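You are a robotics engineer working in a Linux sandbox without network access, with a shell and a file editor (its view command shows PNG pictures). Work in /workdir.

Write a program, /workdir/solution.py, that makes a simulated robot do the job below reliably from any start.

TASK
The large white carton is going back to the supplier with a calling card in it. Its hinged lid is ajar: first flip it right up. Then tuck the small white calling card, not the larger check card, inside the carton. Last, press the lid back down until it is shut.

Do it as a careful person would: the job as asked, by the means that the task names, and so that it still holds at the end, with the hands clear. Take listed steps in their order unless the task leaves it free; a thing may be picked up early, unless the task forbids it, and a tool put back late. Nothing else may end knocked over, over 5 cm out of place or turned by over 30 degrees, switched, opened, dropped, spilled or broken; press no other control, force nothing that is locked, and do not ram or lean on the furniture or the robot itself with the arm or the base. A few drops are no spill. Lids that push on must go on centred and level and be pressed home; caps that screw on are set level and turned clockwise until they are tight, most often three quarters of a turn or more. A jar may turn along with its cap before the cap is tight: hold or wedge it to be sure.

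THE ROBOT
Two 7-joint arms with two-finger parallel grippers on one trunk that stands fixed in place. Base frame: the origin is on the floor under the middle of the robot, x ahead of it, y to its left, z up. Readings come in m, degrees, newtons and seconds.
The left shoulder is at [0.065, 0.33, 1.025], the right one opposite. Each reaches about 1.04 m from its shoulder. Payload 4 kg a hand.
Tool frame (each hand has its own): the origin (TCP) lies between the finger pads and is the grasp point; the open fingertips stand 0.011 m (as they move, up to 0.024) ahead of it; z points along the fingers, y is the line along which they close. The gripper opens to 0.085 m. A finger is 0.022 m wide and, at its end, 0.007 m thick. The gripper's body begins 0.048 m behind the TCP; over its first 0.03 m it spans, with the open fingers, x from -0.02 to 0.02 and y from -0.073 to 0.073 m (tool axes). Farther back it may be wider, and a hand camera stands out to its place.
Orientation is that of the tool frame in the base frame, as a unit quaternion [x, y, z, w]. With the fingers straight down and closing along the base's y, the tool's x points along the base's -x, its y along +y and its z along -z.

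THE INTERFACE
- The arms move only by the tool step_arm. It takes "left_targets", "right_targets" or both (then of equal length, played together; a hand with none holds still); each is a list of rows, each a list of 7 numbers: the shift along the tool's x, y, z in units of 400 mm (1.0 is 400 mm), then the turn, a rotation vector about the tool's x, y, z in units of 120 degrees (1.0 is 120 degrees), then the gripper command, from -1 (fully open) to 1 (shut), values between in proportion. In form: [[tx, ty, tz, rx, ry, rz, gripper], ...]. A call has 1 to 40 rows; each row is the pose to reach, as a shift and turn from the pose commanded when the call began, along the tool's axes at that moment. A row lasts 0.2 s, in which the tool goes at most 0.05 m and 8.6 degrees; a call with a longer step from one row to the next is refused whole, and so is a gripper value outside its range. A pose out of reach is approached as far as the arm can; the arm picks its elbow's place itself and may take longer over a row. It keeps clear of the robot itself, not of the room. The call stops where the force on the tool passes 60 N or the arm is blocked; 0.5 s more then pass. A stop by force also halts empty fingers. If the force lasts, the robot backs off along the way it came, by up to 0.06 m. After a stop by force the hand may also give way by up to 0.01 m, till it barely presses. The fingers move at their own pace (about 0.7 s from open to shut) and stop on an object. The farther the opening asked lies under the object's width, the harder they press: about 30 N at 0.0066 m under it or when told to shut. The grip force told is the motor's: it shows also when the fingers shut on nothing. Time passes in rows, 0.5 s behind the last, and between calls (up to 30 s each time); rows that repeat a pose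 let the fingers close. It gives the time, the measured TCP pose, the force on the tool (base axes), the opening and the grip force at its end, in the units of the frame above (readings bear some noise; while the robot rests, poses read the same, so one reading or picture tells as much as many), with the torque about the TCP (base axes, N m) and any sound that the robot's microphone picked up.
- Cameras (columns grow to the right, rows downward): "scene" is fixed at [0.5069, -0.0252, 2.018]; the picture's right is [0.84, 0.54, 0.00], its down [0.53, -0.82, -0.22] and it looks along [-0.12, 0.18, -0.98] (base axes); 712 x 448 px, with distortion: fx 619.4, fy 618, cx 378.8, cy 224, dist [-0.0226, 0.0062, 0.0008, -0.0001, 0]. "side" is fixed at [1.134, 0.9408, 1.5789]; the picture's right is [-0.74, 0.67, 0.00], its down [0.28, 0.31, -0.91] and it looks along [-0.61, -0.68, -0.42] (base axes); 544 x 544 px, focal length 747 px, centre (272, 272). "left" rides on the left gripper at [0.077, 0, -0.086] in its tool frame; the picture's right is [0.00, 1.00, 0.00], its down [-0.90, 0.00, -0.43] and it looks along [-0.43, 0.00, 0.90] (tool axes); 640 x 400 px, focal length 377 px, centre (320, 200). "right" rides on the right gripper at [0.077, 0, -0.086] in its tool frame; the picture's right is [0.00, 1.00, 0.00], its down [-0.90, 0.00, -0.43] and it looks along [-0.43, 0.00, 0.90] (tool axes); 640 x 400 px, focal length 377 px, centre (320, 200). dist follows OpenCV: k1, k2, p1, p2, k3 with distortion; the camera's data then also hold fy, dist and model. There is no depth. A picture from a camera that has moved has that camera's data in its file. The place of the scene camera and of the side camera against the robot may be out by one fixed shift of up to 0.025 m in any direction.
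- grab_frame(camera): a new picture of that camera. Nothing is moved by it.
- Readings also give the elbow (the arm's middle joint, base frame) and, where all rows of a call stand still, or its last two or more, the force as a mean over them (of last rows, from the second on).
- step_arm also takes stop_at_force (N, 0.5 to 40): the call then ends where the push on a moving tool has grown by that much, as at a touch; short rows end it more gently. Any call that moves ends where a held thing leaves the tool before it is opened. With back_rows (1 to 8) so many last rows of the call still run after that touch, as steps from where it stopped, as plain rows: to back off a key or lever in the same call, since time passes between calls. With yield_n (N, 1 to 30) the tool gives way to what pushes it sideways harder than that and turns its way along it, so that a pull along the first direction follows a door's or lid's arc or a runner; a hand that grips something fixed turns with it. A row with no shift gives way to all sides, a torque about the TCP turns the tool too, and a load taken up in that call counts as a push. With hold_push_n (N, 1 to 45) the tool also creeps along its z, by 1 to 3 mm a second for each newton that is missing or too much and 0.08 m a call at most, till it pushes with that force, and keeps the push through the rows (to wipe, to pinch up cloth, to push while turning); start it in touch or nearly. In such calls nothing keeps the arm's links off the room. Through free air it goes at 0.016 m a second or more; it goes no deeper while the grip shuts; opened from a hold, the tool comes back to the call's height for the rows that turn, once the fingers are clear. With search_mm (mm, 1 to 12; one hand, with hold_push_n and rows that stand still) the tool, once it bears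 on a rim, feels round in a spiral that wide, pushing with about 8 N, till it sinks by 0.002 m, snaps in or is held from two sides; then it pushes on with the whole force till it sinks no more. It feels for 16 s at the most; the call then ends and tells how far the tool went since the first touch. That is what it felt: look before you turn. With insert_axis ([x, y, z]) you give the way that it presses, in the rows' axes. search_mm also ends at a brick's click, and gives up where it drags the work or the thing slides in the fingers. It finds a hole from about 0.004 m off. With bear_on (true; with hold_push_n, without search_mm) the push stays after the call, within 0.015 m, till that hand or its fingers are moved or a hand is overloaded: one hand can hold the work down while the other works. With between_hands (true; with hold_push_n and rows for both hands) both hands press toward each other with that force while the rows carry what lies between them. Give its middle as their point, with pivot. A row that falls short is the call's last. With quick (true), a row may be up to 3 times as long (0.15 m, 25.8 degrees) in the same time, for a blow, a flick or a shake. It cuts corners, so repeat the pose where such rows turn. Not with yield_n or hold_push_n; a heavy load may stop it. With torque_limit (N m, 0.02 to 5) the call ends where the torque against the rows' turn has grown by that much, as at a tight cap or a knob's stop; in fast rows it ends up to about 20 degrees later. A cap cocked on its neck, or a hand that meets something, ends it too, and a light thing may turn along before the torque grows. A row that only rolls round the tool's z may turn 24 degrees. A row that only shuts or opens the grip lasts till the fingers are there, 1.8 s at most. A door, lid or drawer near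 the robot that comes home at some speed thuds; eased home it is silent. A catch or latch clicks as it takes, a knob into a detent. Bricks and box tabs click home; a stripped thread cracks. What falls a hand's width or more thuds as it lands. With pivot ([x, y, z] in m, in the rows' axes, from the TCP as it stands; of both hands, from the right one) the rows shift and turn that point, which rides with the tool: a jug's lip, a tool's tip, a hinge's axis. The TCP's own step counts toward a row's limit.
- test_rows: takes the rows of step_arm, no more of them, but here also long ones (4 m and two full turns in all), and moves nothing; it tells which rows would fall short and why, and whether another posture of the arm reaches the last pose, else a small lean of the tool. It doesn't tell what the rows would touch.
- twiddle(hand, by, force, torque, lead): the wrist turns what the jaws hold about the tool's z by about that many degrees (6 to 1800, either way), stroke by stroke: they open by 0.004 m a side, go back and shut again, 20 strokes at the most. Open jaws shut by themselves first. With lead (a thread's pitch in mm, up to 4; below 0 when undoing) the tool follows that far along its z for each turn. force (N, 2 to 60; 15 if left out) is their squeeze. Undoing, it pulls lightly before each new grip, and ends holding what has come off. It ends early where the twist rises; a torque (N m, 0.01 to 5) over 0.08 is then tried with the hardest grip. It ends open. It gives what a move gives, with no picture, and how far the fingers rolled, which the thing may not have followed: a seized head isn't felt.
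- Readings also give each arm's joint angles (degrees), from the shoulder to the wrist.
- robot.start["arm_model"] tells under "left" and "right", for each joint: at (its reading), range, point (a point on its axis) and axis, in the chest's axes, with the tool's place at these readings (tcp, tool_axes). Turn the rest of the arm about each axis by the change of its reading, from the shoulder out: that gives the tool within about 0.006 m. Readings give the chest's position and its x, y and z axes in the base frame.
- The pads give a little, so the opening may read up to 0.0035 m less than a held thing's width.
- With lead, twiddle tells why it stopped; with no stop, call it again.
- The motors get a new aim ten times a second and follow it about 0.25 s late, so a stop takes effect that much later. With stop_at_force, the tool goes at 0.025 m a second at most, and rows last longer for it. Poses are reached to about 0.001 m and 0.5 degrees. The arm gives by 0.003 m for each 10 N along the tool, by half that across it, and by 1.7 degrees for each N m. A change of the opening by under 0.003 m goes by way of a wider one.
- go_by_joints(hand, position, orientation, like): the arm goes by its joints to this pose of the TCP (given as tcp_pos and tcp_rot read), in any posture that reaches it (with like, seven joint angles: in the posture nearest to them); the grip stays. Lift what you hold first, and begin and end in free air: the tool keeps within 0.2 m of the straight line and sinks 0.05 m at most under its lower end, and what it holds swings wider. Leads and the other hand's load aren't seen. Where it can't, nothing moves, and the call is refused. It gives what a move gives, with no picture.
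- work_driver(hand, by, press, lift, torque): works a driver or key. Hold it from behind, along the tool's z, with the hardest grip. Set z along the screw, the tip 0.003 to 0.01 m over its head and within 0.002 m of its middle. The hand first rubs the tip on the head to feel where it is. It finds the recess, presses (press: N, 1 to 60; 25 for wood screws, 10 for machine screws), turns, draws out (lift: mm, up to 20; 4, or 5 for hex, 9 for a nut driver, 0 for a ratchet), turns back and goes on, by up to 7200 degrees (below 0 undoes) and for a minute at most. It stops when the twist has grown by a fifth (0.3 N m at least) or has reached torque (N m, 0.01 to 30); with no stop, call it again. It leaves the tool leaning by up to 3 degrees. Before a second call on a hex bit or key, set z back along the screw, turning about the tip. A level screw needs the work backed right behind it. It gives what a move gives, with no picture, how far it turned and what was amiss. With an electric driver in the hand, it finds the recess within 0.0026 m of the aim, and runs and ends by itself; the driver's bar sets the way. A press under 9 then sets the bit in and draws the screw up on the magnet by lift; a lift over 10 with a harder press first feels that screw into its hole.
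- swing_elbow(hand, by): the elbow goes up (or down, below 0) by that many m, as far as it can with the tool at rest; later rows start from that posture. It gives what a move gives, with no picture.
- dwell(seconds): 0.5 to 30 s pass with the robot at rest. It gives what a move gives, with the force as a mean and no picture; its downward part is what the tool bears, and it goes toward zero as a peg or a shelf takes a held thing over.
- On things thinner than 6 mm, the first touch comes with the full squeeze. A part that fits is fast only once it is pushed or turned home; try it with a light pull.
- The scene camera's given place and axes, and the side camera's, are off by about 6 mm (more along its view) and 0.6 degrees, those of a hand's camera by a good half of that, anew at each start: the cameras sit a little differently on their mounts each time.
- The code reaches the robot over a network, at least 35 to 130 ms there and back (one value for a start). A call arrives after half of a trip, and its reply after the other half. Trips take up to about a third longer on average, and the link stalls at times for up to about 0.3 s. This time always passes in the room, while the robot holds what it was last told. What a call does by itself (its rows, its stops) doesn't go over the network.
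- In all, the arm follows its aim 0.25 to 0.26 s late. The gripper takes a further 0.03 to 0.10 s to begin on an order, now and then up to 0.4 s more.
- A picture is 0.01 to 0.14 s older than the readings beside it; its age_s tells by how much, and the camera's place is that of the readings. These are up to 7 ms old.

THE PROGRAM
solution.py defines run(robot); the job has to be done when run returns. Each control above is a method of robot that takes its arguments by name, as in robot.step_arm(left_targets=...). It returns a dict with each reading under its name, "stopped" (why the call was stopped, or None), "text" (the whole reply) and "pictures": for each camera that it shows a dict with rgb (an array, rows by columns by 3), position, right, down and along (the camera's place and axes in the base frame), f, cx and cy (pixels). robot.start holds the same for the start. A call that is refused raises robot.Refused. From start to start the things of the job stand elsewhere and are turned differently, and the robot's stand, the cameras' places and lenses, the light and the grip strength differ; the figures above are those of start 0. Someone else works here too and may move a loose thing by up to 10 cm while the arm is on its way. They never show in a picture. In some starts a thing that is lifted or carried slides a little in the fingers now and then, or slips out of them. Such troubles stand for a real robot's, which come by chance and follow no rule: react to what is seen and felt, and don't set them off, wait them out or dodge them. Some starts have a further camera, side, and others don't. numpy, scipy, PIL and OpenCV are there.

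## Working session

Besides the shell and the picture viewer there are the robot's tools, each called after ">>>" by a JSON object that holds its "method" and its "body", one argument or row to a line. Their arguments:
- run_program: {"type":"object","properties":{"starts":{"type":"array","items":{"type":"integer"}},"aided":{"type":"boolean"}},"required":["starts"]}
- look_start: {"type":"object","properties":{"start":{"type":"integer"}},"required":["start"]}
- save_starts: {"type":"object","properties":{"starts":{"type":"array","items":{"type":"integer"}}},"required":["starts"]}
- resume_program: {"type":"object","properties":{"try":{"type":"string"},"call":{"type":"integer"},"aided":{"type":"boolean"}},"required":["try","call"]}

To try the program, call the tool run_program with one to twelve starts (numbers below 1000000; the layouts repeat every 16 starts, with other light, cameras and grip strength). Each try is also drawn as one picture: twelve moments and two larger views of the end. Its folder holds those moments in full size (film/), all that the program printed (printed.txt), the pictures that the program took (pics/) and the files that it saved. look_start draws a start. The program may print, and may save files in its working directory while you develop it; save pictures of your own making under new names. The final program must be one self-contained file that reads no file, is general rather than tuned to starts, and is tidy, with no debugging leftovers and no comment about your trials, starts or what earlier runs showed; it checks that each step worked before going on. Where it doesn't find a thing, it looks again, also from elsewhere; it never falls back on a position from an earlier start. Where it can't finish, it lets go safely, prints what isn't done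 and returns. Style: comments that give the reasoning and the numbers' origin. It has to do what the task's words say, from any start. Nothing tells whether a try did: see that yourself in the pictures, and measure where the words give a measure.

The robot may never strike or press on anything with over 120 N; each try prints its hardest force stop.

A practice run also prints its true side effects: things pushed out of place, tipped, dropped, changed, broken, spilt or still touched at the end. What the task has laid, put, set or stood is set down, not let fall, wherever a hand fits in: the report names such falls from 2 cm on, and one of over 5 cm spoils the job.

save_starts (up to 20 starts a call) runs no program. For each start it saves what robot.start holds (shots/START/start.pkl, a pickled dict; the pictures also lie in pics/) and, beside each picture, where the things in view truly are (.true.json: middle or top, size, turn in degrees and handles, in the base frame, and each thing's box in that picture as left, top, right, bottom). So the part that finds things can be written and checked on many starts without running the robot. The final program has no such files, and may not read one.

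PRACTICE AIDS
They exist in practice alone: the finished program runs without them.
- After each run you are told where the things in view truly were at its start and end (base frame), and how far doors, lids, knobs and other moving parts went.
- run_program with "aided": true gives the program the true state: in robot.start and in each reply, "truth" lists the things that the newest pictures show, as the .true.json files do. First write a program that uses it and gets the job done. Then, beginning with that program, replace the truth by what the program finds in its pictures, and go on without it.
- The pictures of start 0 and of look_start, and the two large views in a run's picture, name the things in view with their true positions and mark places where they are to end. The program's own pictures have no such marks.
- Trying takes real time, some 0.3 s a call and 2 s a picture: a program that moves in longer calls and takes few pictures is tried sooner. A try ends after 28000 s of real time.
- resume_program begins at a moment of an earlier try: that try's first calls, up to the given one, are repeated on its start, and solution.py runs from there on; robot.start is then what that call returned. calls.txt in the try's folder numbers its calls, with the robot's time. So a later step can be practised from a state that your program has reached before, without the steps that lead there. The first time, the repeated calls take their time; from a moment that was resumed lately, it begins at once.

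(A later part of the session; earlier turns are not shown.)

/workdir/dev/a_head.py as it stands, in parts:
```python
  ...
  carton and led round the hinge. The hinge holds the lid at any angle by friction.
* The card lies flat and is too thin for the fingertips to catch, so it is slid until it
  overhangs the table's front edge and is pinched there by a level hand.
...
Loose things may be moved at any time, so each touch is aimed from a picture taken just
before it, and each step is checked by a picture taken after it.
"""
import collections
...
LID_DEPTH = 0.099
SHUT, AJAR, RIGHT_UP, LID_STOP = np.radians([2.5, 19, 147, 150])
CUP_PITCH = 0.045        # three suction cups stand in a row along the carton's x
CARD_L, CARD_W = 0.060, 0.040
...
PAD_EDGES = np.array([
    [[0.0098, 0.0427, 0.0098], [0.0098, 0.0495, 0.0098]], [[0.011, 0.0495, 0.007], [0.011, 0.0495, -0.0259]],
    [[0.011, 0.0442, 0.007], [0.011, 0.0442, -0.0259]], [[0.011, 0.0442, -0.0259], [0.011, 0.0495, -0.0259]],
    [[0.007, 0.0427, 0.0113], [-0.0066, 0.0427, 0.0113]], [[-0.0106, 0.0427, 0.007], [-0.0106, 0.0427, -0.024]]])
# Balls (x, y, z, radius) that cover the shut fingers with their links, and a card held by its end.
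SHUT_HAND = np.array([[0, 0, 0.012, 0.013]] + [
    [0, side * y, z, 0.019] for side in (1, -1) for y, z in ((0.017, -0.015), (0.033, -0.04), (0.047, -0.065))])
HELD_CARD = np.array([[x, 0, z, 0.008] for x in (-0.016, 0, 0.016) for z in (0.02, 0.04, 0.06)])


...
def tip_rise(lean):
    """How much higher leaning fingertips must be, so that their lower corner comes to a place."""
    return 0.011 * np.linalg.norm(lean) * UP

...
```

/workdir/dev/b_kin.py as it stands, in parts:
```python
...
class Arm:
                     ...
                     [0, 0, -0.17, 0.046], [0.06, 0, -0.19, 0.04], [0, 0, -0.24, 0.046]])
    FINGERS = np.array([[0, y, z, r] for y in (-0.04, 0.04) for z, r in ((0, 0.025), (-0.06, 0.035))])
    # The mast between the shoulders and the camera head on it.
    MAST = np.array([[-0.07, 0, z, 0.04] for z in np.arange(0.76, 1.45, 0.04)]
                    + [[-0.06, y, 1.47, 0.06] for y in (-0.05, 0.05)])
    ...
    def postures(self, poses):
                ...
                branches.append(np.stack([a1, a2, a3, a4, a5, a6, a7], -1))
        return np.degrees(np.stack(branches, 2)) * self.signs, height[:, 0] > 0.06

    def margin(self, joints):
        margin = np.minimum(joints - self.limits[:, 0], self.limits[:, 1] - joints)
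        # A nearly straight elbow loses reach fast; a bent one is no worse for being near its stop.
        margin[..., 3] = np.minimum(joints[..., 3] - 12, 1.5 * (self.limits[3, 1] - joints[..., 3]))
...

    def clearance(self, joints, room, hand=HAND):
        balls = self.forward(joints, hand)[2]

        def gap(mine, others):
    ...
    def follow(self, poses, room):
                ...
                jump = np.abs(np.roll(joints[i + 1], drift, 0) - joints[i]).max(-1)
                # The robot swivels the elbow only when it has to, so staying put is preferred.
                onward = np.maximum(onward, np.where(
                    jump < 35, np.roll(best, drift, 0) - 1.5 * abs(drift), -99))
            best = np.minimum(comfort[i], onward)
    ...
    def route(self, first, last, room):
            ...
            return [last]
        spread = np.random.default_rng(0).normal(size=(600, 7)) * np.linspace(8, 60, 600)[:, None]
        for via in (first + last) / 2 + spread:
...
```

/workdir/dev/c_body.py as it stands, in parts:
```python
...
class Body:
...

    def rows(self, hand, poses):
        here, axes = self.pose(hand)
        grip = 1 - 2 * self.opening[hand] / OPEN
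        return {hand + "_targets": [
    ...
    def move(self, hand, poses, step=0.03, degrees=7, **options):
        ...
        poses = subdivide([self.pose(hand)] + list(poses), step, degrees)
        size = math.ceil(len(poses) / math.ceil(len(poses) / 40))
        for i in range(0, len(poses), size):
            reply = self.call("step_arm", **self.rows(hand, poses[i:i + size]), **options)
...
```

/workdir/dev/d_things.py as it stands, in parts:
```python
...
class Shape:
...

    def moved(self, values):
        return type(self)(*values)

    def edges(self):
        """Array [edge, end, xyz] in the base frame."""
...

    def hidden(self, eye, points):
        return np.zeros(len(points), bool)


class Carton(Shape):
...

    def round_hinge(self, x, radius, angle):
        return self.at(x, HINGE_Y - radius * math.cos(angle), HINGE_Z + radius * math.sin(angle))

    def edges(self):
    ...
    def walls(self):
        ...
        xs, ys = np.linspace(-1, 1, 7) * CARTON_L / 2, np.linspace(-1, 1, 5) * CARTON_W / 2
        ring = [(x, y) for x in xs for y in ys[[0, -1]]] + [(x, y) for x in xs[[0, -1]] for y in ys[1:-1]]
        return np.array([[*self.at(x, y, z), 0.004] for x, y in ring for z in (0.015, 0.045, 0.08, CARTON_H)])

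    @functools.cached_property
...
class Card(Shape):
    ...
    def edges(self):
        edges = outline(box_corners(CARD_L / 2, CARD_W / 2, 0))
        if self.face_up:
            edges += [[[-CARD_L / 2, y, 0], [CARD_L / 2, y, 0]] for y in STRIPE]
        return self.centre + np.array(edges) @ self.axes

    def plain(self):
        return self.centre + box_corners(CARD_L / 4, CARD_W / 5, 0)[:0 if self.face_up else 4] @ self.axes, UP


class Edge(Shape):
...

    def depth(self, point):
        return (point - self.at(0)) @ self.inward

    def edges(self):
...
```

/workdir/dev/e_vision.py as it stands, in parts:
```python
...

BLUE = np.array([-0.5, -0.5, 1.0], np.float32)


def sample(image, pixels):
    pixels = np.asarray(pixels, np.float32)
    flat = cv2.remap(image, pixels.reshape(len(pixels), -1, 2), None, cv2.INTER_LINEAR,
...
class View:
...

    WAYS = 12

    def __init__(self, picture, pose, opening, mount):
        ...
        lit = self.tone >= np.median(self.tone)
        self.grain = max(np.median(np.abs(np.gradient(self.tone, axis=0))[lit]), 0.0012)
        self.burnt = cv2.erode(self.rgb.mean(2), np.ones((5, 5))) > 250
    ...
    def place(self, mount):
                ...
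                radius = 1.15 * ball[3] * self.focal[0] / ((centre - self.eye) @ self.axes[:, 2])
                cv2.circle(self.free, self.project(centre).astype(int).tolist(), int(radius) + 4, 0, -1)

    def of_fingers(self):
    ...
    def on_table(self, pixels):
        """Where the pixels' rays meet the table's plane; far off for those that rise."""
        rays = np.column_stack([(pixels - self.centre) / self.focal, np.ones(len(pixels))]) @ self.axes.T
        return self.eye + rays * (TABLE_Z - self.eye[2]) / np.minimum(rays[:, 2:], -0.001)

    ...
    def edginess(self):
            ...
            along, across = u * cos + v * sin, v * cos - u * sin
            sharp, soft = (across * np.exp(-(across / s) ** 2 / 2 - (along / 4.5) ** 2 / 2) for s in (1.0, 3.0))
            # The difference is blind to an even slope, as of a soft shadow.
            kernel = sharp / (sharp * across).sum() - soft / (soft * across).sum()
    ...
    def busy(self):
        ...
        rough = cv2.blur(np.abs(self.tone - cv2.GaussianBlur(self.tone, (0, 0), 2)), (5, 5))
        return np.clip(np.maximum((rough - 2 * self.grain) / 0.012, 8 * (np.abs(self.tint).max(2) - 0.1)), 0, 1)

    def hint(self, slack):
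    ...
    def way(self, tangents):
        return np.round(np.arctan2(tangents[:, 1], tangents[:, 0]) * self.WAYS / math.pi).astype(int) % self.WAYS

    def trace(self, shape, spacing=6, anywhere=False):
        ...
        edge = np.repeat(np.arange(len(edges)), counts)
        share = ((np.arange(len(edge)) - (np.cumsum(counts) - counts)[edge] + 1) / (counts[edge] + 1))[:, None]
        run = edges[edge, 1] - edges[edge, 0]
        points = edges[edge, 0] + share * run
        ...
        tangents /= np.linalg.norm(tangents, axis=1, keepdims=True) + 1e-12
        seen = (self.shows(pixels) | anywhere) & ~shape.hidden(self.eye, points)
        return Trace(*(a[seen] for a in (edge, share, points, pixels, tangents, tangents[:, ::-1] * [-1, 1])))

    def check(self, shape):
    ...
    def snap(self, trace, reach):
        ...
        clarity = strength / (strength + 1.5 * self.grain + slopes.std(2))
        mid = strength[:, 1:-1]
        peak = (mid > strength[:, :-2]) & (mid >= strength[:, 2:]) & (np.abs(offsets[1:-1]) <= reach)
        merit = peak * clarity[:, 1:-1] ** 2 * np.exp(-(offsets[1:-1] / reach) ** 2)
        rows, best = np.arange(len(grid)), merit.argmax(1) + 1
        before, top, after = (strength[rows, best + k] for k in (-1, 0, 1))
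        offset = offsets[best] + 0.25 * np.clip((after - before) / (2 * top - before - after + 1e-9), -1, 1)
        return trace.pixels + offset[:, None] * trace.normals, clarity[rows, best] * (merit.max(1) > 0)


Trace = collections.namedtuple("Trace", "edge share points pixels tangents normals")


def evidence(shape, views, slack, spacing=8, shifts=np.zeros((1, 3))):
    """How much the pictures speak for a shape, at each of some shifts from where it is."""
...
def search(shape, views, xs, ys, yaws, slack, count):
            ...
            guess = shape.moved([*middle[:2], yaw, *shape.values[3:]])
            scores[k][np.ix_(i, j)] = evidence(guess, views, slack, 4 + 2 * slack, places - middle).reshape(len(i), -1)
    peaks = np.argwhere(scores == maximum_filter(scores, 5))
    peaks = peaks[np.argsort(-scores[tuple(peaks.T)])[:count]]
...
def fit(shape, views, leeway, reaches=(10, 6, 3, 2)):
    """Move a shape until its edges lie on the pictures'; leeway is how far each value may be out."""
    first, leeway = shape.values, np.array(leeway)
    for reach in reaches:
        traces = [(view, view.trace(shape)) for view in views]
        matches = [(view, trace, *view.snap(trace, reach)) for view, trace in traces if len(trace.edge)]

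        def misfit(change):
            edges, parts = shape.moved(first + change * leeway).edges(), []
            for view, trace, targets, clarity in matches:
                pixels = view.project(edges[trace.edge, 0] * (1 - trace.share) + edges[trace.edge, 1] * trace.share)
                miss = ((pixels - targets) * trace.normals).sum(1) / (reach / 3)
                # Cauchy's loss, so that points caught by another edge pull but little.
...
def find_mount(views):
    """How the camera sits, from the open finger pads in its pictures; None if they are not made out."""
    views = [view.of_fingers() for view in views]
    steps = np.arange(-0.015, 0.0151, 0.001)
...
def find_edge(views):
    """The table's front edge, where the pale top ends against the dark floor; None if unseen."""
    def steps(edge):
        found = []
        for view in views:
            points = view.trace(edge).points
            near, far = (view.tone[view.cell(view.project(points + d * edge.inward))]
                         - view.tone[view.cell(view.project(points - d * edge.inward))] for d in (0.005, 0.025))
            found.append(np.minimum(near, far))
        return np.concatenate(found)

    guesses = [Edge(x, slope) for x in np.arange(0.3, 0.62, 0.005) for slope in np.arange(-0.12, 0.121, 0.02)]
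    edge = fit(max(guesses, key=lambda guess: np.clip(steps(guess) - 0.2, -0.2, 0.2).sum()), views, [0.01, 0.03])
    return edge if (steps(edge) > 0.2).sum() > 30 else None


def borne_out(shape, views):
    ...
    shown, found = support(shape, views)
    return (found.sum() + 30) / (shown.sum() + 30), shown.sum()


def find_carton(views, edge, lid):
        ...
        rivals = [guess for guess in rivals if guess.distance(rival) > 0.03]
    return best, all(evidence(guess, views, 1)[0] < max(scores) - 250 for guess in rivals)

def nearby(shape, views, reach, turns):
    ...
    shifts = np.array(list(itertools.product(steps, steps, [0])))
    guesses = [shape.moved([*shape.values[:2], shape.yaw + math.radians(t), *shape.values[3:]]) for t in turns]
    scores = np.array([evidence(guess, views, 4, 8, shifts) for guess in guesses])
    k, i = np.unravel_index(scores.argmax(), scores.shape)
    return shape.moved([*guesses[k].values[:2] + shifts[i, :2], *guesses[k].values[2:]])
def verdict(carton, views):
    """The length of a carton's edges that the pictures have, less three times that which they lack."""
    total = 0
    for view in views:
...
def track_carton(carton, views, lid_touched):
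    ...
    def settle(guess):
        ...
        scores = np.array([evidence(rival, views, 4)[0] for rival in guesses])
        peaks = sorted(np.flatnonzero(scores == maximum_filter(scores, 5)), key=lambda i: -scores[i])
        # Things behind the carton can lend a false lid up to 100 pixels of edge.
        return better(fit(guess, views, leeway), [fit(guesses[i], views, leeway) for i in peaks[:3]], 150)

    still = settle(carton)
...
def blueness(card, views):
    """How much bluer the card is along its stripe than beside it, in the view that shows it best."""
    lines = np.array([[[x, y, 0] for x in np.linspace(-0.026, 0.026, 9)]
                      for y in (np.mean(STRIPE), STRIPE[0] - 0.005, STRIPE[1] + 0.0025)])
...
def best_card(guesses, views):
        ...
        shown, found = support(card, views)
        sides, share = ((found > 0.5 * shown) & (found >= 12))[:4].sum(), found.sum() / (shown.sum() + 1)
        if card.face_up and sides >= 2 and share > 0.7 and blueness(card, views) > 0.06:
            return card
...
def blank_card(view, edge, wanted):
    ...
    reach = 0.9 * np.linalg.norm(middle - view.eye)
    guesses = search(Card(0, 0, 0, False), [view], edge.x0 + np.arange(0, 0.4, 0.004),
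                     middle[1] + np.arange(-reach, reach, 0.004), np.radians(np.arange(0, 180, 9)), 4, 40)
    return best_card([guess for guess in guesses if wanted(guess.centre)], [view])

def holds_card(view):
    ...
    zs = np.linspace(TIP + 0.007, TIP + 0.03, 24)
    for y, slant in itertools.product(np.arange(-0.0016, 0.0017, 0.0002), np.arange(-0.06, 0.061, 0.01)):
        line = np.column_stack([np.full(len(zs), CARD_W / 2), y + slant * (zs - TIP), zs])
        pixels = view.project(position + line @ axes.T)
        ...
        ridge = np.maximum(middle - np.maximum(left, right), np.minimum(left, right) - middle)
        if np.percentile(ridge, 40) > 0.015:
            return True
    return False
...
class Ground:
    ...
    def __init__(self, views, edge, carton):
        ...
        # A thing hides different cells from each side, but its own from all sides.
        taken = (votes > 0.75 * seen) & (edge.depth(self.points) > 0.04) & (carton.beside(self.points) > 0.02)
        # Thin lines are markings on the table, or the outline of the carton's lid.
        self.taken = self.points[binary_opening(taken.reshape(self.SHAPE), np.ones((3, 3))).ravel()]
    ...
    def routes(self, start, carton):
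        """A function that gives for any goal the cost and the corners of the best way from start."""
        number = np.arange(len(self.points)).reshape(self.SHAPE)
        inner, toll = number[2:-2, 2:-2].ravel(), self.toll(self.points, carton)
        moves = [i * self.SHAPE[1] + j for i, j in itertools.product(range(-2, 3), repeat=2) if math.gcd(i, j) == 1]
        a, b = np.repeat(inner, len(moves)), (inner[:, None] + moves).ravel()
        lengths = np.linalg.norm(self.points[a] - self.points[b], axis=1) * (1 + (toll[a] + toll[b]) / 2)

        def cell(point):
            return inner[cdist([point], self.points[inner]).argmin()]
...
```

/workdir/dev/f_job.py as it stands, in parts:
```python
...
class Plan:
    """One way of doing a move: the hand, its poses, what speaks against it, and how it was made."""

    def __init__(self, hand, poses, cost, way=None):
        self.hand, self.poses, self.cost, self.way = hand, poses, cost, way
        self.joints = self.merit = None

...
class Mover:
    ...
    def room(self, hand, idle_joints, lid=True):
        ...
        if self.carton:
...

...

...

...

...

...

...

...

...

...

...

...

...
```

```bash
cd /workdir; python - <<'E'
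import json,glob
for f in sorted(glob.glob('shots/*/pics/*scene.true.json'))[:16]:
    t=json.load(open(f))
    th=t if isinstance(t,list) else t.get('things',t)
    if isinstance(th,dict): th=[dict(name=k,**v) if isinstance(v,dict) else dict(name=k) for k,v in th.items()]
    print(f.split('/')[1],[(x.get('name'),x.get('centre',x.get('middle')),x.get('size')) for x in th if 'card' in x.get('name','')])
E
ls shots/0 shots/0/pics
```

```text
0 [('calling card', [0.5, -0.021, 0.93], [0.06, 0.04, 0.0])]
1 [('calling card', [0.688, -0.189, 0.93], [0.06, 0.04, 0.0])]
10 [('calling card', [0.63, -0.053, 0.93], [0.06, 0.04, 0.0])]
11 [('calling card', [0.551, -0.113, 0.93], [0.06, 0.04, 0.0])]
12 [('calling card', [0.495, -0.174, 0.93], [0.06, 0.04, 0.0])]
13 [('calling card', [0.559, -0.25, 0.93], [0.06, 0.04, 0.0])]
14 [('calling card', [0.492, -0.146, 0.93], [0.06, 0.04, 0.0])]
15 [('calling card', [0.604, -0.112, 0.93], [0.06, 0.04, 0.0])]
2 [('calling card', [0.471, -0.056, 0.93], [0.06, 0.04, 0.0])]
3 [('calling card', [0.48, -0.129, 0.93], [0.06, 0.04, 0.0])]
4 [('calling card', [0.506, -0.137, 0.93], [0.06, 0.04, 0.0])]
5 [('calling card', [0.561, -0.306, 0.93], [0.06, 0.04, 0.0])]
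6 [('calling card', [0.587, -0.291, 0.93], [0.06, 0.04, 0.0])]
7 [('calling card', [0.596, -0.194, 0.93], [0.06, 0.04, 0.0])]
8 [('calling card', [0.566, -0.296, 0.93], [0.06, 0.04, 0.0])]
9 [('calling card', [0.557, 0.109, 0.93], [0.06, 0.04, 0.0])]
shots/0:
pics
start.pkl

shots/0/pics:
000_left.json
000_left.png
000_left.true.json
000_right.json
000_right.png
000_right.true.json
000_scene.json
000_scene.png
000_scene.true.json
000_side.json
000_side.png
000_side.true.json
```

View /workdir/start0/pics/000_scene.png

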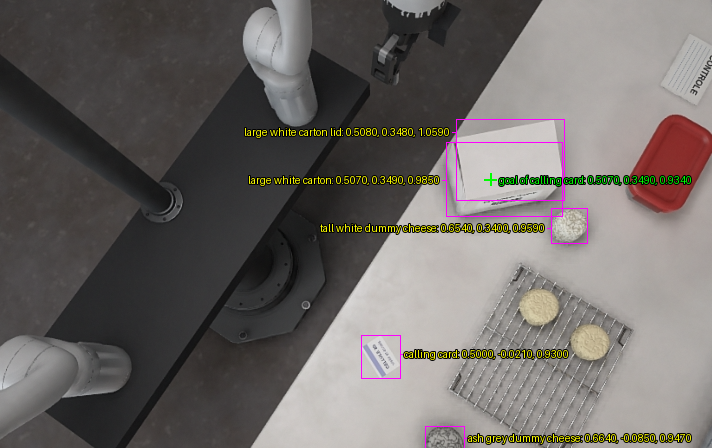

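View /workdir/shots/0/pics/000_side.png

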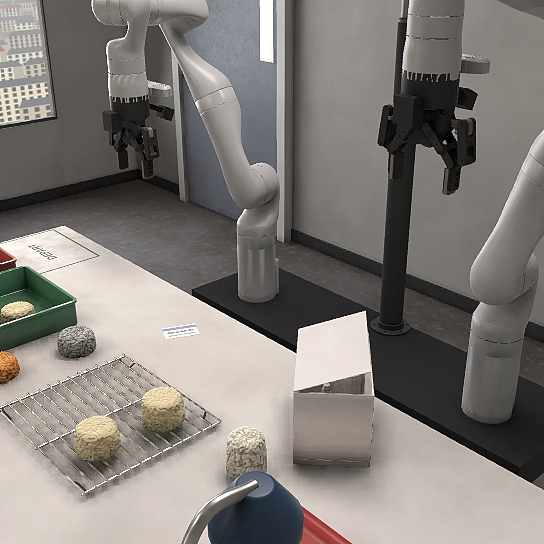

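```bash
cd /workdir; python - <<'E'
import json,glob,collections
c=collections.Counter()
for f in sorted(glob.glob('shots/*/pics/*.true.json')):
    t=json.load(open(f))
    th=t if isinstance(t,list) else t.get('things',t)
    if isinstance(th,dict): th=[dict(name=k,**v) if isinstance(v,dict) else dict(name=k) for k,v in th.items()]
    for x in th: c[x.get('name')]+=1
print(c)
E
```

```text
Counter({'suction cup': 116, 'large white carton': 84, 'large white carton lid': 64, 'calling card': 64, 'round dummy cheese': 32, 'ash grey dummy cheese': 28, 'pass tray': 16, 'top right drawer': 16, 'reject tray': 12, 'undersized dummy cheese': 12, 'tall white dummy cheese': 8})
```

```bash
cd /workdir/dev; cat > /tmp/rep.py <<'E'
def rep(p, pairs):
    s=open(p).read()
    for old,new in pairs:
        assert s.count(old)==1,(p,old,s.count(old))
        s=s.replace(old,new)
    open(p,'w').write(s)

rep('a_head.py',[
('''* The card lies flat and is too thin''','''* The calling card is told from the check card by its size and its blue stripe.
* It lies flat and is too thin'''),
('''* It lies flat and is too thin for the fingertips to catch, so it is slid until it
  overhangs''','''* It lies flat and is too thin for the fingertips to catch, so it is slid until it
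  overhangs'''),
('''before it, and each step is checked by a picture taken after it.
''','''before it, and each step is checked by a picture taken after it. The pictures are the hand
cameras': these see from close by, and their true places can be had from the fingers in view.

Lengths are in metres and angles in radians, except where degrees are named.
'''),
('''SHUT, AJAR, RIGHT_UP, LID_STOP = np.radians([2.5, 19, 147, 150])
''','''# The lid's angles: at most when shut (4 mm at its front), ajar, flipped up, and at its stop.
SHUT, AJAR, RIGHT_UP, LID_STOP = np.radians([2.5, 19, 147, 150])
'''),
('''    [[0.0098, 0.0427, 0.0098], [0.0098, 0.0495, 0.0098]], [[0.011, 0.0495, 0.007], [0.011, 0.0495, -0.0259]],
    [[0.011, 0.0442, 0.007], [0.011, 0.0442, -0.0259]], [[0.011, 0.0442, -0.0259], [0.011, 0.0495, -0.0259]],
    [[0.007, 0.0427, 0.0113], [-0.0066, 0.0427, 0.0113]], [[-0.0106, 0.0427, 0.007], [-0.0106, 0.0427, -0.024]]])
''','''    [[0.0098, 0.0427, 0.0098], [0.0098, 0.0495, 0.0098]],
    [[0.011, 0.0495, 0.007], [0.011, 0.0495, -0.0259]],
    [[0.011, 0.0442, 0.007], [0.011, 0.0442, -0.0259]],
    [[0.011, 0.0442, -0.0259], [0.011, 0.0495, -0.0259]],
    [[0.007, 0.0427, 0.0113], [-0.0066, 0.0427, 0.0113]],
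    [[-0.0106, 0.0427, 0.007], [-0.0106, 0.0427, -0.024]]])
'''),
('''    [0, side * y, z, 0.019] for side in (1, -1) for y, z in ((0.017, -0.015), (0.033, -0.04), (0.047, -0.065))])
''','''    [0, side * y, z, 0.019]
    for side in (1, -1) for y, z in ((0.017, -0.015), (0.033, -0.04), (0.047, -0.065))])
'''),
('''    """How much higher leaning fingertips must be, so that their lower corner comes to a place."""
''','''    """How much higher leaning fingertips (0.022 wide) must be for their corner to meet a place."""
'''),
])

rep('b_kin.py',[
('''    FINGERS = np.array([[0, y, z, r] for y in (-0.04, 0.04) for z, r in ((0, 0.025), (-0.06, 0.035))])
''','''    FINGERS = np.array([[0, y, z, r]
                        for y in (-0.04, 0.04) for z, r in ((0, 0.025), (-0.06, 0.035))])
'''),
('''        return np.degrees(np.stack(branches, 2)) * self.signs, height[:, 0] > 0.06
''','''        return np.degrees(np.stack(branches, 2)) * self.signs, height[:, 0] > 0.06
'''),
('''    def margin(self, joints):
''','''    def margin(self, joints):
        """How many degrees the tightest joint has left."""
'''),
('''    def clearance(self, joints, room, hand=HAND):
''','''    def clearance(self, joints, room, hand=HAND):
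        """The least room between the arm and the robot's trunk, the table or the things."""
'''),
('''                # The robot swivels the elbow only when it has to, so staying put is preferred.
''','''                # The robot swivels the elbow only when it has to, so staying put is preferred.
                # A joint that jumps between two near poses means another branch of postures.
'''),
('''        spread = np.random''','''        # Otherwise one stop between, sought at random and ever farther from the straight way.
        spread = np.random'''),
])

rep('c_body.py',[
('''    def rows(self, hand, poses):
''','''    def rows(self, hand, poses):
        """The poses as step_arm takes them: from the tool, in units of 0.4 m and 120 degrees."""
'''),
('''        size = math.ceil(len(poses) / math.ceil(len(poses) / 40))
''','''        size = math.ceil(len(poses) / math.ceil(len(poses) / 40))   # a call takes 40 rows
'''),
])

rep('d_things.py',[
('''        ring = [(x, y) for x in xs for y in ys[[0, -1]]] + [(x, y) for x in xs[[0, -1]] for y in ys[1:-1]]
        return np.array([[*self.at(x, y, z), 0.004] for x, y in ring for z in (0.015, 0.045, 0.08, CARTON_H)])
''','''        ring = [*itertools.product(xs, ys[[0, -1]]), *itertools.product(xs[[0, -1]], ys[1:-1])]
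        return np.array([[*self.at(x, y, z), 0.004]
                         for x, y in ring for z in (0.015, 0.045, 0.08, CARTON_H)])
'''),
('''        return self.centre + box_corners(CARD_L / 4, CARD_W / 5, 0)[:0 if self.face_up else 4] @ self.axes, UP
''','''        if self.face_up:
            return super().plain()
        return self.centre + box_corners(CARD_L / 4, CARD_W / 5, 0) @ self.axes, UP
'''),
('''    def moved(self, values):
        return type(self)(*values)
''','''    def moved(self, values):
        """The same thing, placed by other values."""
        return type(self)(*values)
'''),
('''    def hidden(self, eye, points):
        return np.zeros(len(points), bool)
''','''    def hidden(self, eye, points):
        """Which points the thing itself hides from the eye."""
        return np.zeros(len(points), bool)
'''),
('''    def round_hinge(self, x, radius, angle):
''','''    def round_hinge(self, x, radius, angle):
        """The point of the lid that is so far from the hinge, with the lid at that angle."""
'''),
('''    def depth(self, point):
''','''    def depth(self, point):
        """How far a point lies in from the edge."""
'''),
])

rep('e_vision.py',[
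('''BLUE = np.array([-0.5, -0.5, 1.0], np.float32)


def sample(image, pixels):
''','''BLUE = np.array([-0.5, -0.5, 1.0], np.float32)   # weights of red, green and blue

# Points on a shape's edges: which edge, how far along it, and where and how they run in a picture.
Trace = collections.namedtuple("Trace", "edge share points pixels tangents normals")


def sample(image, pixels):
    """An image's values between its pixels."""
'''),
('''Trace = collections.namedtuple("Trace", "edge share points pixels tangents normals")


def evidence''','''def evidence'''),
('''    WAYS = 12
''','''    WAYS = 12   # directions of edges that are told apart
'''),
('''        self.grain = max(''','''        # The cameras' noise differs, so every edge is weighed against this picture's own.
        self.grain = max('''),
('''                cv2.circle(self.free, self.project(centre).astype(int).tolist(), int(radius) + 4, 0, -1)
''','''                pixel = self.project(centre).astype(int).tolist()
                cv2.circle(self.free, pixel, int(radius) + 4, 0, -1)
'''),
('''        rays = np.column_stack([(pixels - self.centre) / self.focal, np.ones(len(pixels))]) @ self.axes.T
''','''        rays = np.insert((pixels - self.centre) / self.focal, 2, 1, axis=1) @ self.axes.T
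'''),
('''            sharp, soft = (across * np.exp(-(across / s) ** 2 / 2 - (along / 4.5) ** 2 / 2) for s in (1.0, 3.0))
''','''            sharp, soft = (across * np.exp(-(across / width) ** 2 / 2 - (along / 4.5) ** 2 / 2)
                           for width in (1.0, 3.0))
'''),
('''        return np.clip(np.maximum((rough - 2 * self.grain) / 0.012, 8 * (np.abs(self.tint).max(2) - 0.1)), 0, 1)
''','''        # Light and shade tint white card by 0.07 at most.
        coloured = 8 * (np.abs(self.tint).max(2) - 0.1)
        return np.clip(np.maximum((rough - 2 * self.grain) / 0.012, coloured), 0, 1)
'''),
('''        return np.round(np.arctan2(tangents[:, 1], tangents[:, 0]) * self.WAYS / math.pi).astype(int) % self.WAYS
''','''        angles = np.arctan2(tangents[:, 1], tangents[:, 0])
        return np.round(angles * self.WAYS / math.pi).astype(int) % self.WAYS
'''),
('''        share = ((np.arange(len(edge)) - (np.cumsum(counts) - counts)[edge] + 1) / (counts[edge] + 1))[:, None]
''','''        number = np.arange(len(edge)) - (np.cumsum(counts) - counts)[edge]
        share = ((number + 1) / (counts[edge] + 1))[:, None]
'''),
('''        seen = (self.shows(pixels) | anywhere) & ~shape.hidden(self.eye, points)
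        return Trace(*(a[seen] for a in (edge, share, points, pixels, tangents, tangents[:, ::-1] * [-1, 1])))
''','''        normals = tangents[:, ::-1] * [-1, 1]
        seen = (self.shows(pixels) | anywhere) & ~shape.hidden(self.eye, points)
        return Trace(*(a[seen] for a in (edge, share, points, pixels, tangents, normals)))
'''),
('''        mid = strength[:, 1:-1]
        peak = (mid > strength[:, :-2]) & (mid >= strength[:, 2:]) & (np.abs(offsets[1:-1]) <= reach)
        merit = peak * clarity[:, 1:-1] ** 2 * np.exp(-(offsets[1:-1] / reach) ** 2)
''','''        mid, out = strength[:, 1:-1], np.abs(offsets[1:-1]) / reach
        peak = (mid > strength[:, :-2]) & (mid >= strength[:, 2:]) & (out <= 1)
        merit = peak * clarity[:, 1:-1] ** 2 * np.exp(-out ** 2)
'''),
('''        offset = offsets[best] + 0.25 * np.clip((after - before) / (2 * top - before - after + 1e-9), -1, 1)
        return trace.pixels + offset[:, None] * trace.normals, clarity[rows, best] * (merit.max(1) > 0)
''','''        # A parabola through three samples puts the edge between them.
        vertex = 0.25 * np.clip((after - before) / (2 * top - before - after + 1e-9), -1, 1)
        targets = trace.pixels + (offsets[best] + vertex)[:, None] * trace.normals
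        return targets, clarity[rows, best] * (merit.max(1) > 0)
'''),
('''            scores[k][np.ix_(i, j)] = evidence(guess, views, slack, 4 + 2 * slack, places - middle).reshape(len(i), -1)
''','''            tile = evidence(guess, views, slack, 4 + 2 * slack, places - middle)
            scores[k][np.ix_(i, j)] = tile.reshape(len(i), -1)
'''),
('''    """Move a shape until its edges lie on the pictures'; leeway is how far each value may be out."""
''','''    """Move a shape until its edges lie on the pictures'.

    The leeway is how far each of its values may be out; the reaches are how many pixels
    off an edge is sought, round by round.
    """
'''),
('''        matches = [(view, trace, *view.snap(trace, reach)) for view, trace in traces if len(trace.edge)]
''','''        matches = [(view, trace, *view.snap(trace, reach))
                   for view, trace in traces if len(trace.edge)]
'''),
('''                pixels = view.project(edges[trace.edge, 0] * (1 - trace.share) + edges[trace.edge, 1] * trace.share)
''','''                a, b = edges[trace.edge, 0], edges[trace.edge, 1]
                pixels = view.project(a + trace.share * (b - a))
'''),
('''    """How the camera sits, from the open finger pads in its pictures; None if they are not made out."""
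''','''    """How the camera sits, from the open finger pads in its pictures; None if these are unclear."""
'''),
('''            near, far = (view.tone[view.cell(view.project(points + d * edge.inward))]
                         - view.tone[view.cell(view.project(points - d * edge.inward))] for d in (0.005, 0.025))
''','''            near, far = (view.tone[view.cell(view.project(points + d * edge.inward))]
                         - view.tone[view.cell(view.project(points - d * edge.inward))]
                         for d in (0.005, 0.025))
'''),
('''    def steps(edge):
''','''    def steps(edge):
        """Along an edge, how much paler it is inside than outside, both next to it and farther."""
'''),
('''    guesses = [Edge(x, slope) for x in np.arange(0.3, 0.62, 0.005) for slope in np.arange(-0.12, 0.121, 0.02)]
    edge = fit(max(guesses, key=lambda guess: np.clip(steps(guess) - 0.2, -0.2, 0.2).sum()), views, [0.01, 0.03])
''','''    guesses = [Edge(x, slope)
               for x in np.arange(0.3, 0.62, 0.005) for slope in np.arange(-0.12, 0.121, 0.02)]
    best = max(guesses, key=lambda guess: np.clip(steps(guess) - 0.2, -0.2, 0.2).sum())
    edge = fit(best, views, [0.01, 0.03])
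'''),
('''    return (found.sum() + 30) / (shown.sum() + 30), shown.sum()
''','''    # The 30 pixels keep a mere glimpse from speaking against the shape.
    return (found.sum() + 30) / (shown.sum() + 30), shown.sum()
'''),
('''    return best, all(evidence''','''    # A lead of 250 pixels is about two of the carton's edges in one picture.
    return best, all(evidence'''),
('''    guesses = [shape.moved([*shape.values[:2], shape.yaw + math.radians(t), *shape.values[3:]]) for t in turns]
''','''    guesses = [shape.moved([*shape.values[:2], shape.yaw + math.radians(t), *shape.values[3:]])
               for t in turns]
'''),
('''    """The length of a carton's edges that the pictures have, less three times that which they lack."""
''','''    """The length of a carton's edges that the pictures have, less thrice that which they lack."""
'''),
('''        peaks = sorted(np.flatnonzero(scores == maximum_filter(scores, 5)), key=lambda i: -scores[i])
''','''        peaks = np.flatnonzero(scores == maximum_filter(scores, 5))
        peaks = sorted(peaks, key=lambda i: -scores[i])[:3]
        rivals = [fit(guesses[i], views, leeway) for i in peaks]
'''),
('''        return better(fit(guess, views, leeway), [fit(guesses[i], views, leeway) for i in peaks[:3]], 150)
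''','''        return better(fit(guess, views, leeway), rivals, 150)
'''),
('''    """How much bluer the card is along its stripe than beside it, in the view that shows it best."""
''','''    """How much bluer the card is along its stripe than beside it, in the best of the views."""
'''),
('''        sides, share = ((found > 0.5 * shown) & (found >= 12))[:4].sum(), found.sum() / (shown.sum() + 1)
''','''        sides = ((found > 0.5 * shown) & (found >= 12))[:4].sum()
        share = found.sum() / (shown.sum() + 1)
        # White on a pale table, and partly behind the fingers, the card may show two sides only.
'''),
('''    guesses = search(Card(0, 0, 0, False), [view], edge.x0 + np.arange(0, 0.4, 0.004),
                     middle[1] + np.arange(-reach, reach, 0.004), np.radians(np.arange(0, 180, 9)), 4, 40)
''','''    xs, ys = edge.x0 + np.arange(0, 0.4, 0.004), middle[1] + np.arange(-reach, reach, 0.004)
    guesses = search(Card(0, 0, 0, False), [view], xs, ys, np.radians(np.arange(0, 180, 9)), 4, 40)
'''),
('''    for y, slant in itertools.product(np.arange(-0.0016, 0.0017, 0.0002), np.arange(-0.06, 0.061, 0.01)):
''','''    offsets, slants = np.arange(-0.0016, 0.0017, 0.0002), np.arange(-0.06, 0.061, 0.01)
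    for y, slant in itertools.product(offsets, slants):
'''),
('''        if np.percentile(ridge, 40) > 0.015:
''','''        # The line is paler or darker than both its sides, by several times the grain.
        if np.percentile(ridge, 40) > 0.015:
'''),
('''        taken = (votes > 0.75 * seen) & (edge.depth(self.points) > 0.04) & (carton.beside(self.points) > 0.02)
''','''        taken = ((votes > 0.75 * seen) & (edge.depth(self.points) > 0.04)
                 & (carton.beside(self.points) > 0.02))
'''),
('''        """A function that gives for any goal the cost and the corners of the best way from start."""
''','''        """A function that gives for a goal the cost and the corners of the best way from start."""
'''),
('''        moves = [i * self.SHAPE[1] + j for i, j in itertools.product(range(-2, 3), repeat=2) if math.gcd(i, j) == 1]
''','''        moves = [i * self.SHAPE[1] + j
                 for i, j in itertools.product(range(-2, 3), repeat=2) if math.gcd(i, j) == 1]
'''),
('''        lengths = np.linalg.norm(self.points[a] - self.points[b], axis=1) * (1 + (toll[a] + toll[b]) / 2)
''','''        lengths = np.linalg.norm(self.points[a] - self.points[b], axis=1)
        lengths *= 1 + (toll[a] + toll[b]) / 2
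'''),
])

rep('f_job.py',[
('''    """One way of doing a move: the hand, its poses, what speaks against it, and how it was made."""
''','''    """One way of doing a move: the hand, its poses, what speaks against it, and how it was made.

    Costs are weighed against the arm's comfort, so a cost of 1 is worth a degree of joint room.
    """
'''),
('''            if plan.cost == math.inf or len(good) == keep and good[-1].merit > self.EASY + 3 - plan.cost:
                break
''','''            outdone = len(good) == keep and good[-1].merit > self.EASY + 3 - plan.cost
            if outdone or plan.cost == math.inf:
                break
'''),
('''        plans = [plan for plan in plans if not self.carton or self.carton.gap(riding(plan.poses, front)) > 0.01]
''','''        if self.carton:
            plans = [plan for plan in plans if self.carton.gap(riding(plan.poses, front)) > 0.01]
'''),
('''        """One of each hand's two pictures of the table's front: from its outer side, or the middle."""
        side = 1 if hand == "left" else -1
        if inner:
            eye, target = [self.edge.x0 + 0.06, 0.04 * side, 1.38], [self.edge.x0 + 0.16, 0.1 * side]
''','''        """One of a hand's two pictures of the table's front: from its outer side, or the middle."""
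        side, front = 1 if hand == "left" else -1, self.edge.x0
        # From half a metre up, a picture spans 0.8 m of the table and still shows the stripe.
        if inner:
            eye, target = [front + 0.06, 0.04 * side, 1.38], [front + 0.16, 0.1 * side]
'''),
('''        eyes = [(target + 0.33 * (math.cos(rise) * heading(carton.yaw + math.radians(way - 90)) + math.sin(rise) * UP),
                 abs(math.degrees(wrap(math.radians(abs(way) - bearing)))) / 10 + 10 * rise)
                for way in range(-165, 180, 30) for rise in np.radians([35, 55])]
''','''        eyes = []
        for way, rise in itertools.product(range(-165, 180, 30), np.radians([35, 55])):
            level = heading(carton.yaw + math.radians(way - 90))
            # The flatter the look, the better it shows the lid's angle.
            eyes.append((target + 0.33 * (math.cos(rise) * level + math.sin(rise) * UP),
                         abs(abs(way) - bearing) / 10 + 10 * rise))
'''),
('''        lids = [self.lid] + [lid for lid in (AJAR, RIGHT_UP, math.pi / 2) if abs(lid - self.lid) > 0.25]
''','''        lids = [self.lid]
        lids += [lid for lid in (AJAR, RIGHT_UP, math.pi / 2) if abs(lid - self.lid) > 0.25]
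'''),
('''            likely = None
            for carton, sure in filter(None, (find_carton(views[-4:], self.edge, lid) for lid in lids)):
''','''            finds, likely = (find_carton(views[-4:], self.edge, lid) for lid in lids), None
            for carton, sure in filter(None, finds):
'''),
('''        if length > 400:
''','''        # Fewer pixels of edge than this are one corner, which does not fix the carton's place.
        if length > 400:
'''),
('''            if moved > 0.025:
''','''            # A smaller shift is taken up by the path; a larger one calls for a new plan.
            if moved > 0.025:
'''),
('''        eyes = [(self.carton.at(0, -0.01, height), 100 * abs(height - 0.33)) for height in (0.31, 0.33, 0.35)]
''','''        """The marks on the open carton's floor, from straight above."""
        eyes = [(self.carton.at(0, -0.01, z), 100 * abs(z - 0.33)) for z in (0.31, 0.33, 0.35)]
'''),
('''        """The card, either face up, in one picture; if a place is given, then near that. Or None."""
''','''        """The card, either face up, in one picture and near a place if one is given. Or None."""
'''),
('''            places = [self.edge.at(y) + 0.12 * self.edge.inward for y in np.arange(-0.45, 0.5, 0.18)]
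            views = itertools.chain(self.sweep(), *(self.look_for_card(place, (90, -90)) for place in places))
        else:
            views = self.look_for_card(self.card_place, (90, -90, 180)) if self.card_place is not None else ()
''','''            views = itertools.chain(self.sweep(), *(
                self.look_for_card(self.edge.at(y) + 0.12 * self.edge.inward, (90, -90))
                for y in np.arange(-0.45, 0.5, 0.18)))
        elif self.card_place is not None:
            views = self.look_for_card(self.card_place, (90, -90, 180))
        else:
            return False
'''),
('''                card = best_card([expected, nearby(expected, [view], 0.018, range(-30, 31, 6))], [view])
''','''                guess = nearby(expected, [view], 0.018, range(-30, 31, 6))
                card = best_card([expected, guess], [view])
'''),
('''class Job(Looker):
''','''class Job(Looker):
    """The steps of the job. Each begins from whatever state it finds, so it can be repeated."""

'''),
('''        self.empty = None   # the marks on the carton's floor before the card went in
''','''        self.empty = None      # the marks on the carton's floor before the card went in
'''),
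('''        """Poses for the shut fingertips: outside, ready, in under the lid, round the hinge, out."""
''','''        """Poses for the shut fingertips: outside, ready, in under the lid, round the hinge, out.

        The hand comes from one end of the carton, skewed off the hinge's line and tilted down,
        with its camera to one side.
        """
'''),
('''        for end, skew, tilt, side in itertools.product((1, -1), (0, -18, 18), (30, 38, 45), (1, -1)):
''','''        ways = itertools.product((1, -1), (0, -18, 18), (30, 38, 45), (1, -1))
        for end, skew, tilt, side in ways:
'''),
('''            self.turn_lid(opening=True)
        if self.lid < math.radians(135):
''','''            self.turn_lid(opening=True)
        if self.lid < self.LID_UP:
'''),
('''        if self.lid < math.radians(135):
''','''        if self.lid < self.LID_UP:
'''),
('''        if self.lid > math.radians(45):
''','''        if self.lid > self.LID_LOW:
'''),
('''        if self.lid <= math.radians(45):
''','''        if self.lid <= self.LID_LOW:
'''),
('''        elif lid > 45:
''','''        elif carton.lid > self.LID_LOW:
'''),
('''    CARD_INSIDE = 0.0075 ''','''    LID_UP = math.radians(135)   # from here on it lies back, clear of the carton's mouth
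    LID_LOW = math.radians(45)   # below this it can be pressed from above
    CARD_INSIDE = 0.0075 '''),
('''        """Where the card is to lie, overhanging, for a pinch at y; and the way of its long sides."""
''','''        """Where the card is to lie, overhanging, for a pinch at y; and its yaw there."""
'''),
('''        off = self.card.centre - spot
        return (abs(half_wrap(yaw - self.card.yaw)) < math.radians(7)
                and abs(off @ heading(yaw + math.pi / 2)) < 0.015 and abs(off @ self.edge.inward) < 0.0028)
''','''        """Whether the card is near enough to a spot: the pinch can follow all but its overhang."""
        off = self.card.centre - spot
        return (abs(half_wrap(yaw - self.card.yaw)) < math.radians(7)
                and abs(off @ heading(yaw + math.pi / 2)) < 0.015
                and abs(off @ self.edge.inward) < 0.0028)
'''),
('''        """The places that the card is to pass in the next stroke, and its yaw at the last."""
''','''        """The places that the card is to pass in the next stroke, its last yaw, and its turn."""
'''),
('''            tight = self.ground.toll(start[None], self.carton)[0] > 2.5 and self.edge.depth(start) > 0.03
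''','''            tight = (self.ground.toll(start[None], self.carton)[0] > 2.5
                     and self.edge.depth(start) > 0.03)
'''),
('''        # The card turns with the fingertips only while it slides, by 0.6 degrees a millimetre at most.
''','''        # The card turns with the fingertips only while it slides, by 0.6 degrees a mm at most.
'''),
('''            detours = np.array([stops[-1] + (needed - length) / 2 * heading(yaw + a) for a in (0, 0.8, -0.8, 1.5, -1.5)])
''','''            detours = np.array([stops[-1] + (needed - length) / 2 * heading(yaw + a)
                                for a in (0, 0.8, -0.8, 1.5, -1.5)])
'''),
('''        """What speaks against a path of the shut hand among the carton and the clutter; inf if too much."""
''','''        """The cost of the shut hand's passing near the carton or the clutter; inf for a touch."""
'''),
('''        return 700 * max(0.015 - gap, 0) + 400 * max(0.005 - clutter, 0) if gap > 0.002 else math.inf
''','''        if gap <= 0.002:
            return math.inf
        return 700 * max(0.015 - gap, 0) + 400 * max(0.005 - clutter, 0)
'''),
('''    def slide_plans(self, stroke):
''','''    def slide_plans(self, stroke):
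        """A stroke by either hand: upright if it can be, else leaning away from what is near."""
'''),
('''    def slide(self, hand, path):
''','''    def slide(self, hand, path):
        """Feel down onto the card, drag it along the path and lift off."""
'''),
('''            body.move(hand, [(p + level, r) for p, r in path[2:-1]], step=0.003, degrees=2.5, hold_push_n=10)
''','''            body.move(hand, [(p + level, r) for p, r in path[2:-1]],
                      step=0.003, degrees=2.5, hold_push_n=10)
'''),
('''            if (moved < 0.01 and''','''            # The stroke fits only a card that is where it was planned for; else it is planned anew.
            if (moved < 0.01 and'''),
('''        """Poses of the level hand at the table's edge: outside, ready, near, touching, lifted, clear."""
''','''        """Poses of the level hand at the edge: outside, ready, near, touching, lifted, clear."""
'''),
('''        axes = turn(across * carton.ex) @ turn(along * carton.ey) @ tool_axes(-UP, heading(carton.yaw + roll))
        # The foot goes between two cups, set off against the lean to keep the hand in the mouth's middle.
''','''        lean = turn(across * carton.ex) @ turn(along * carton.ey)
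        axes = lean @ tool_axes(-UP, heading(carton.yaw + roll))
        # The foot goes between two cups, set off against the lean to centre the hand in the mouth.
'''),
('''        return [by_tip(p, axes, self.CARD_AHEAD) for p in (np.r_[low[:2], TABLE_Z + CARTON_H + 0.03], low, foot)]
''','''        over = np.r_[low[:2], TABLE_Z + CARTON_H + 0.03]
        return [by_tip(p, axes, self.CARD_AHEAD) for p in (over, low, foot)]
'''),
('''        plans = []
        for along, across, roll in itertools.product((-13, -8, 8, 13), (0, -12, 12), (-90, -70, -110, 90, 70, 110)):
''','''        """Ways in: the card across the carton, so that the hand's wide side lies along it."""
        plans, rolls = [], (-90, -70, -110, 90, 70, 110)
        for along, across, roll in itertools.product((-13, -8, 8, 13), (0, -12, 12), rolls):
'''),
('''        route, laden = self.ground.routes(self.card.centre, self.carton), np.vstack([SHUT_HAND, HELD_CARD])
        pinches, plans = [], []
        for y, skew in itertools.product(np.arange(-0.6, 0.61, 0.04), np.radians([0, -10, 10, -20, 20])):
''','''        route = self.ground.routes(self.card.centre, self.carton)
        laden, pinches, plans = np.vstack([SHUT_HAND, HELD_CARD]), [], []
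        skews = np.radians([0, -10, 10, -20, 20])
        for y, skew in itertools.product(np.arange(-0.6, 0.61, 0.04), skews):
'''),
('''                cost = 12 * abs(skew) + 25 * route(spot + self.STAGE * heading(yaw))[0] + 10 * abs(y - self.carton.foot[1])
''','''                # Best are a square pinch, a short slide and a short carry.
                slide = route(spot + self.STAGE * heading(yaw))[0]
                cost = 12 * abs(skew) + 25 * slide + 10 * abs(y - self.carton.foot[1])
'''),
('''            tucks = self.rank(self.tuck_plans(hand), 8)
            for pinch, tuck in itertools.product(self.rank([Plan(hand, *pinch) for pinch in pinches], 8), tucks):
''','''            tucks = self.rank(self.tuck_plans(hand), 8)
            reachable = self.rank([Plan(hand, *pinch) for pinch in pinches], 8)
            for pinch, tuck in itertools.product(reachable, tucks):
'''),
('''    def pinch_card(self, plan):
''','''    def pinch_card(self, plan):
        """Shut the level hand on the card's overhanging end, if that is still to be seen there."""
'''),
('''        """Bring the pinched card over the carton, looking on the way whether it is in the fingers."""
''','''        """Bring the pinched card over the carton, looking on the way whether it is still held."""
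'''),
('''            self.card_place = np.r_[by_tip''','''            # Should the card have slipped, it is to be sought under where it hung.
            self.card_place = np.r_[by_tip'''),
('''        along = heading(self.card.yaw)
        y = (self.card.centre - along * self.edge.depth(self.card.centre) / (along @ self.edge.inward))[1]
''','''        centre, along = self.card.centre, heading(self.card.yaw)
        y = (centre - along * self.edge.depth(centre) / (along @ self.edge.inward))[1]
'''),
('''            body.grip(hand, 0.008)
''','''            # Just enough to free the card: wider, the fingers would meet the cups or the walls.
            body.grip(hand, 0.008)
'''),
('''        # The card adds 200 cells or more; grain and glints on the cups add 40 at most.
''','''        # The card's outline is 0.2 m long, so 200 cells; grain and glints on the cups add few.
'''),
('''    def tuck_card(self):
        self.open_lid()
        if self.body.holding:
''','''    def tuck_card(self):
        self.open_lid()
        if self.body.holding:
            # The last way in was cut short; should this one fail too, it is not taken again.
'''),
('''    def attempt(self, step, what, tries):
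''','''    def attempt(self, step, what, tries):
        """Do a step, over again after each hitch. True once it has worked."""
'''),
('''        """Stand a card that is still in the fingers on the bare table, leaning so that it falls inward."""
        places = np.array([self.edge.at(y) + 0.08 * self.edge.inward for y in np.arange(-0.4, 0.41, 0.05)])
''','''        """Stand the held card on the bare table, leaning so that it cannot tip over the edge."""
        edge, hand = self.edge, self.body.holding
        places = np.array([edge.at(y) + 0.08 * edge.inward for y in np.arange(-0.4, 0.41, 0.05)])
'''),
('''        axes = [tool_axes(0.4 * self.edge.inward - UP, heading(self.edge.yaw + a)) for a in (math.pi / 2, -math.pi / 2)]
        plans = [Plan(self.body.holding, [by_tip(place + z * UP, r, self.CARD_AHEAD) for z in (0.2, 0.03, 0)], 10 * toll)
                 for place, toll in zip(places, tolls) for r in axes]
''','''        plans = []
        for (place, toll), side in itertools.product(zip(places, tolls), (1, -1)):
            axes = tool_axes(0.4 * edge.inward - UP, side * np.cross(UP, edge.inward))
            poses = [by_tip(place + z * UP, axes, self.CARD_AHEAD) for z in (0.2, 0.03, 0)]
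            plans.append(Plan(hand, poses, 10 * toll))
'''),
('''    def withdraw(self):
''','''    def withdraw(self):
        """Leave the hands empty and clear of the table, whether the job is done or not."""
'''),
('''    steps = [(job.survey, "find the table and the carton", 3), (job.open_lid, "flip the lid right up", 6),
             (job.tuck_card, "tuck the card in", 10), (job.shut_lid, "press the lid shut", 6)]
''','''    steps = [(job.survey, "find the table and the carton", 3),
             (job.open_lid, "flip the lid right up", 6),
             (job.tuck_card, "tuck the card in", 10),
             (job.shut_lid, "press the lid shut", 6)]
'''),
])
E
python /tmp/rep.py && awk 'length>100 {print FILENAME":"FNR":"length": "$0}' [a-f]_*.py; cat a_head.py b_kin.py c_body.py d_things.py e_vision.py f_job.py > ../solution.py; cd ..; python -c "import solution"; wc -l solution.py; sed -n 1,75p solution.py
```

```text
1868 solution.py
"""Put the calling card into the white carton: lid up, card in, lid shut.

* The lid is turned by the shut fingertips, put under its edge from one short end of the
  carton and led round the hinge. The hinge holds the lid at any angle by friction.
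* The calling card is told from the check card by its size and its blue stripe.
* It lies flat and is too thin for the fingertips to catch, so it is slid until it
  overhangs the table's front edge and is pinched there by a level hand.
* The card is stood on the carton's floor between two of the suction cups and let go.
* The lid is led back round the hinge and pressed home.

Loose things may be moved at any time, so each touch is aimed from a picture taken just
before it, and each step is checked by a picture taken after it. The pictures are the hand
cameras': these see from close by, and their true places can be had from the fingers in view.

Lengths are in metres and angles in radians, except where degrees are named.
"""
import collections
import contextlib
import copy
import functools
import itertools
import math

import cv2
import numpy as np
from scipy.ndimage import binary_opening, maximum_filter
from scipy.optimize import least_squares
from scipy.sparse import csr_array
from scipy.sparse.csgraph import dijkstra
from scipy.spatial.distance import cdist
from scipy.spatial.transform import Rotation

HANDS = ("left", "right")
UP = np.array([0.0, 0.0, 1.0])

# The workplace and the things, as measured (m).
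TABLE_Z = 0.930
CLEAR_STRIP = 0.18       # the table is bare this far in from its front edge
CLUTTER_HEIGHT = 0.07    # trays, rack and dummy cheeses behind the strip
TALL_FROM = 0.42         # lamp and instruments stand farther in than this
CARTON_L, CARTON_W, CARTON_H = 0.160, 0.0995, 0.1114
CARTON_FLOOR, BOARD = 0.004, 0.001
FLAP_L, FLAP_H, FLAP_INSET = 0.136, 0.010, 0.0013   # the tuck flap under the lid's front edge
HINGE_Y, HINGE_Z = 0.049, 0.1122   # in the carton's axes; the hinge runs along its x
LID_DEPTH = 0.099
# The lid's angles: at most when shut (4 mm at its front), ajar, flipped up, and at its stop.
SHUT, AJAR, RIGHT_UP, LID_STOP = np.radians([2.5, 19, 147, 150])
CUP_PITCH = 0.045        # three suction cups stand in a row along the carton's x
CARD_L, CARD_W = 0.060, 0.040
STRIPE = (0.008, 0.016)   # the card's blue stripe, from its long middle line

# The hand, from the robot's description (m, tool axes).
TIP = 0.024              # shut fingertips ahead of the TCP
OPEN, OPEN_TIP = 0.085, 0.011
CAMERA_AT = np.array([0.077, 0.0, -0.086])
CAMERA_AXES = np.array([[0.0, 1.0, 0.0], [-0.902, 0.0, -0.431], [-0.431, 0.0, 0.902]]).T
# The straight edges of an open finger's pad, as the hand's own camera sees them.
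PAD_EDGES = np.array([
    [[0.0098, 0.0427, 0.0098], [0.0098, 0.0495, 0.0098]],
    [[0.011, 0.0495, 0.007], [0.011, 0.0495, -0.0259]],
    [[0.011, 0.0442, 0.007], [0.011, 0.0442, -0.0259]],
    [[0.011, 0.0442, -0.0259], [0.011, 0.0495, -0.0259]],
    [[0.007, 0.0427, 0.0113], [-0.0066, 0.0427, 0.0113]],
    [[-0.0106, 0.0427, 0.007], [-0.0106, 0.0427, -0.024]]])
# Balls (x, y, z, radius) that cover the shut fingers with their links, and a card held by its end.
SHUT_HAND = np.array([[0, 0, 0.012, 0.013]] + [
    [0, side * y, z, 0.019]
    for side in (1, -1) for y, z in ((0.017, -0.015), (0.033, -0.04), (0.047, -0.065))])
HELD_CARD = np.array([[x, 0, z, 0.008] for x in (-0.016, 0, 0.016) for z in (0.02, 0.04, 0.06)])


class Hitch(Exception):
    """An attempt did not work; the step may be tried again."""
```

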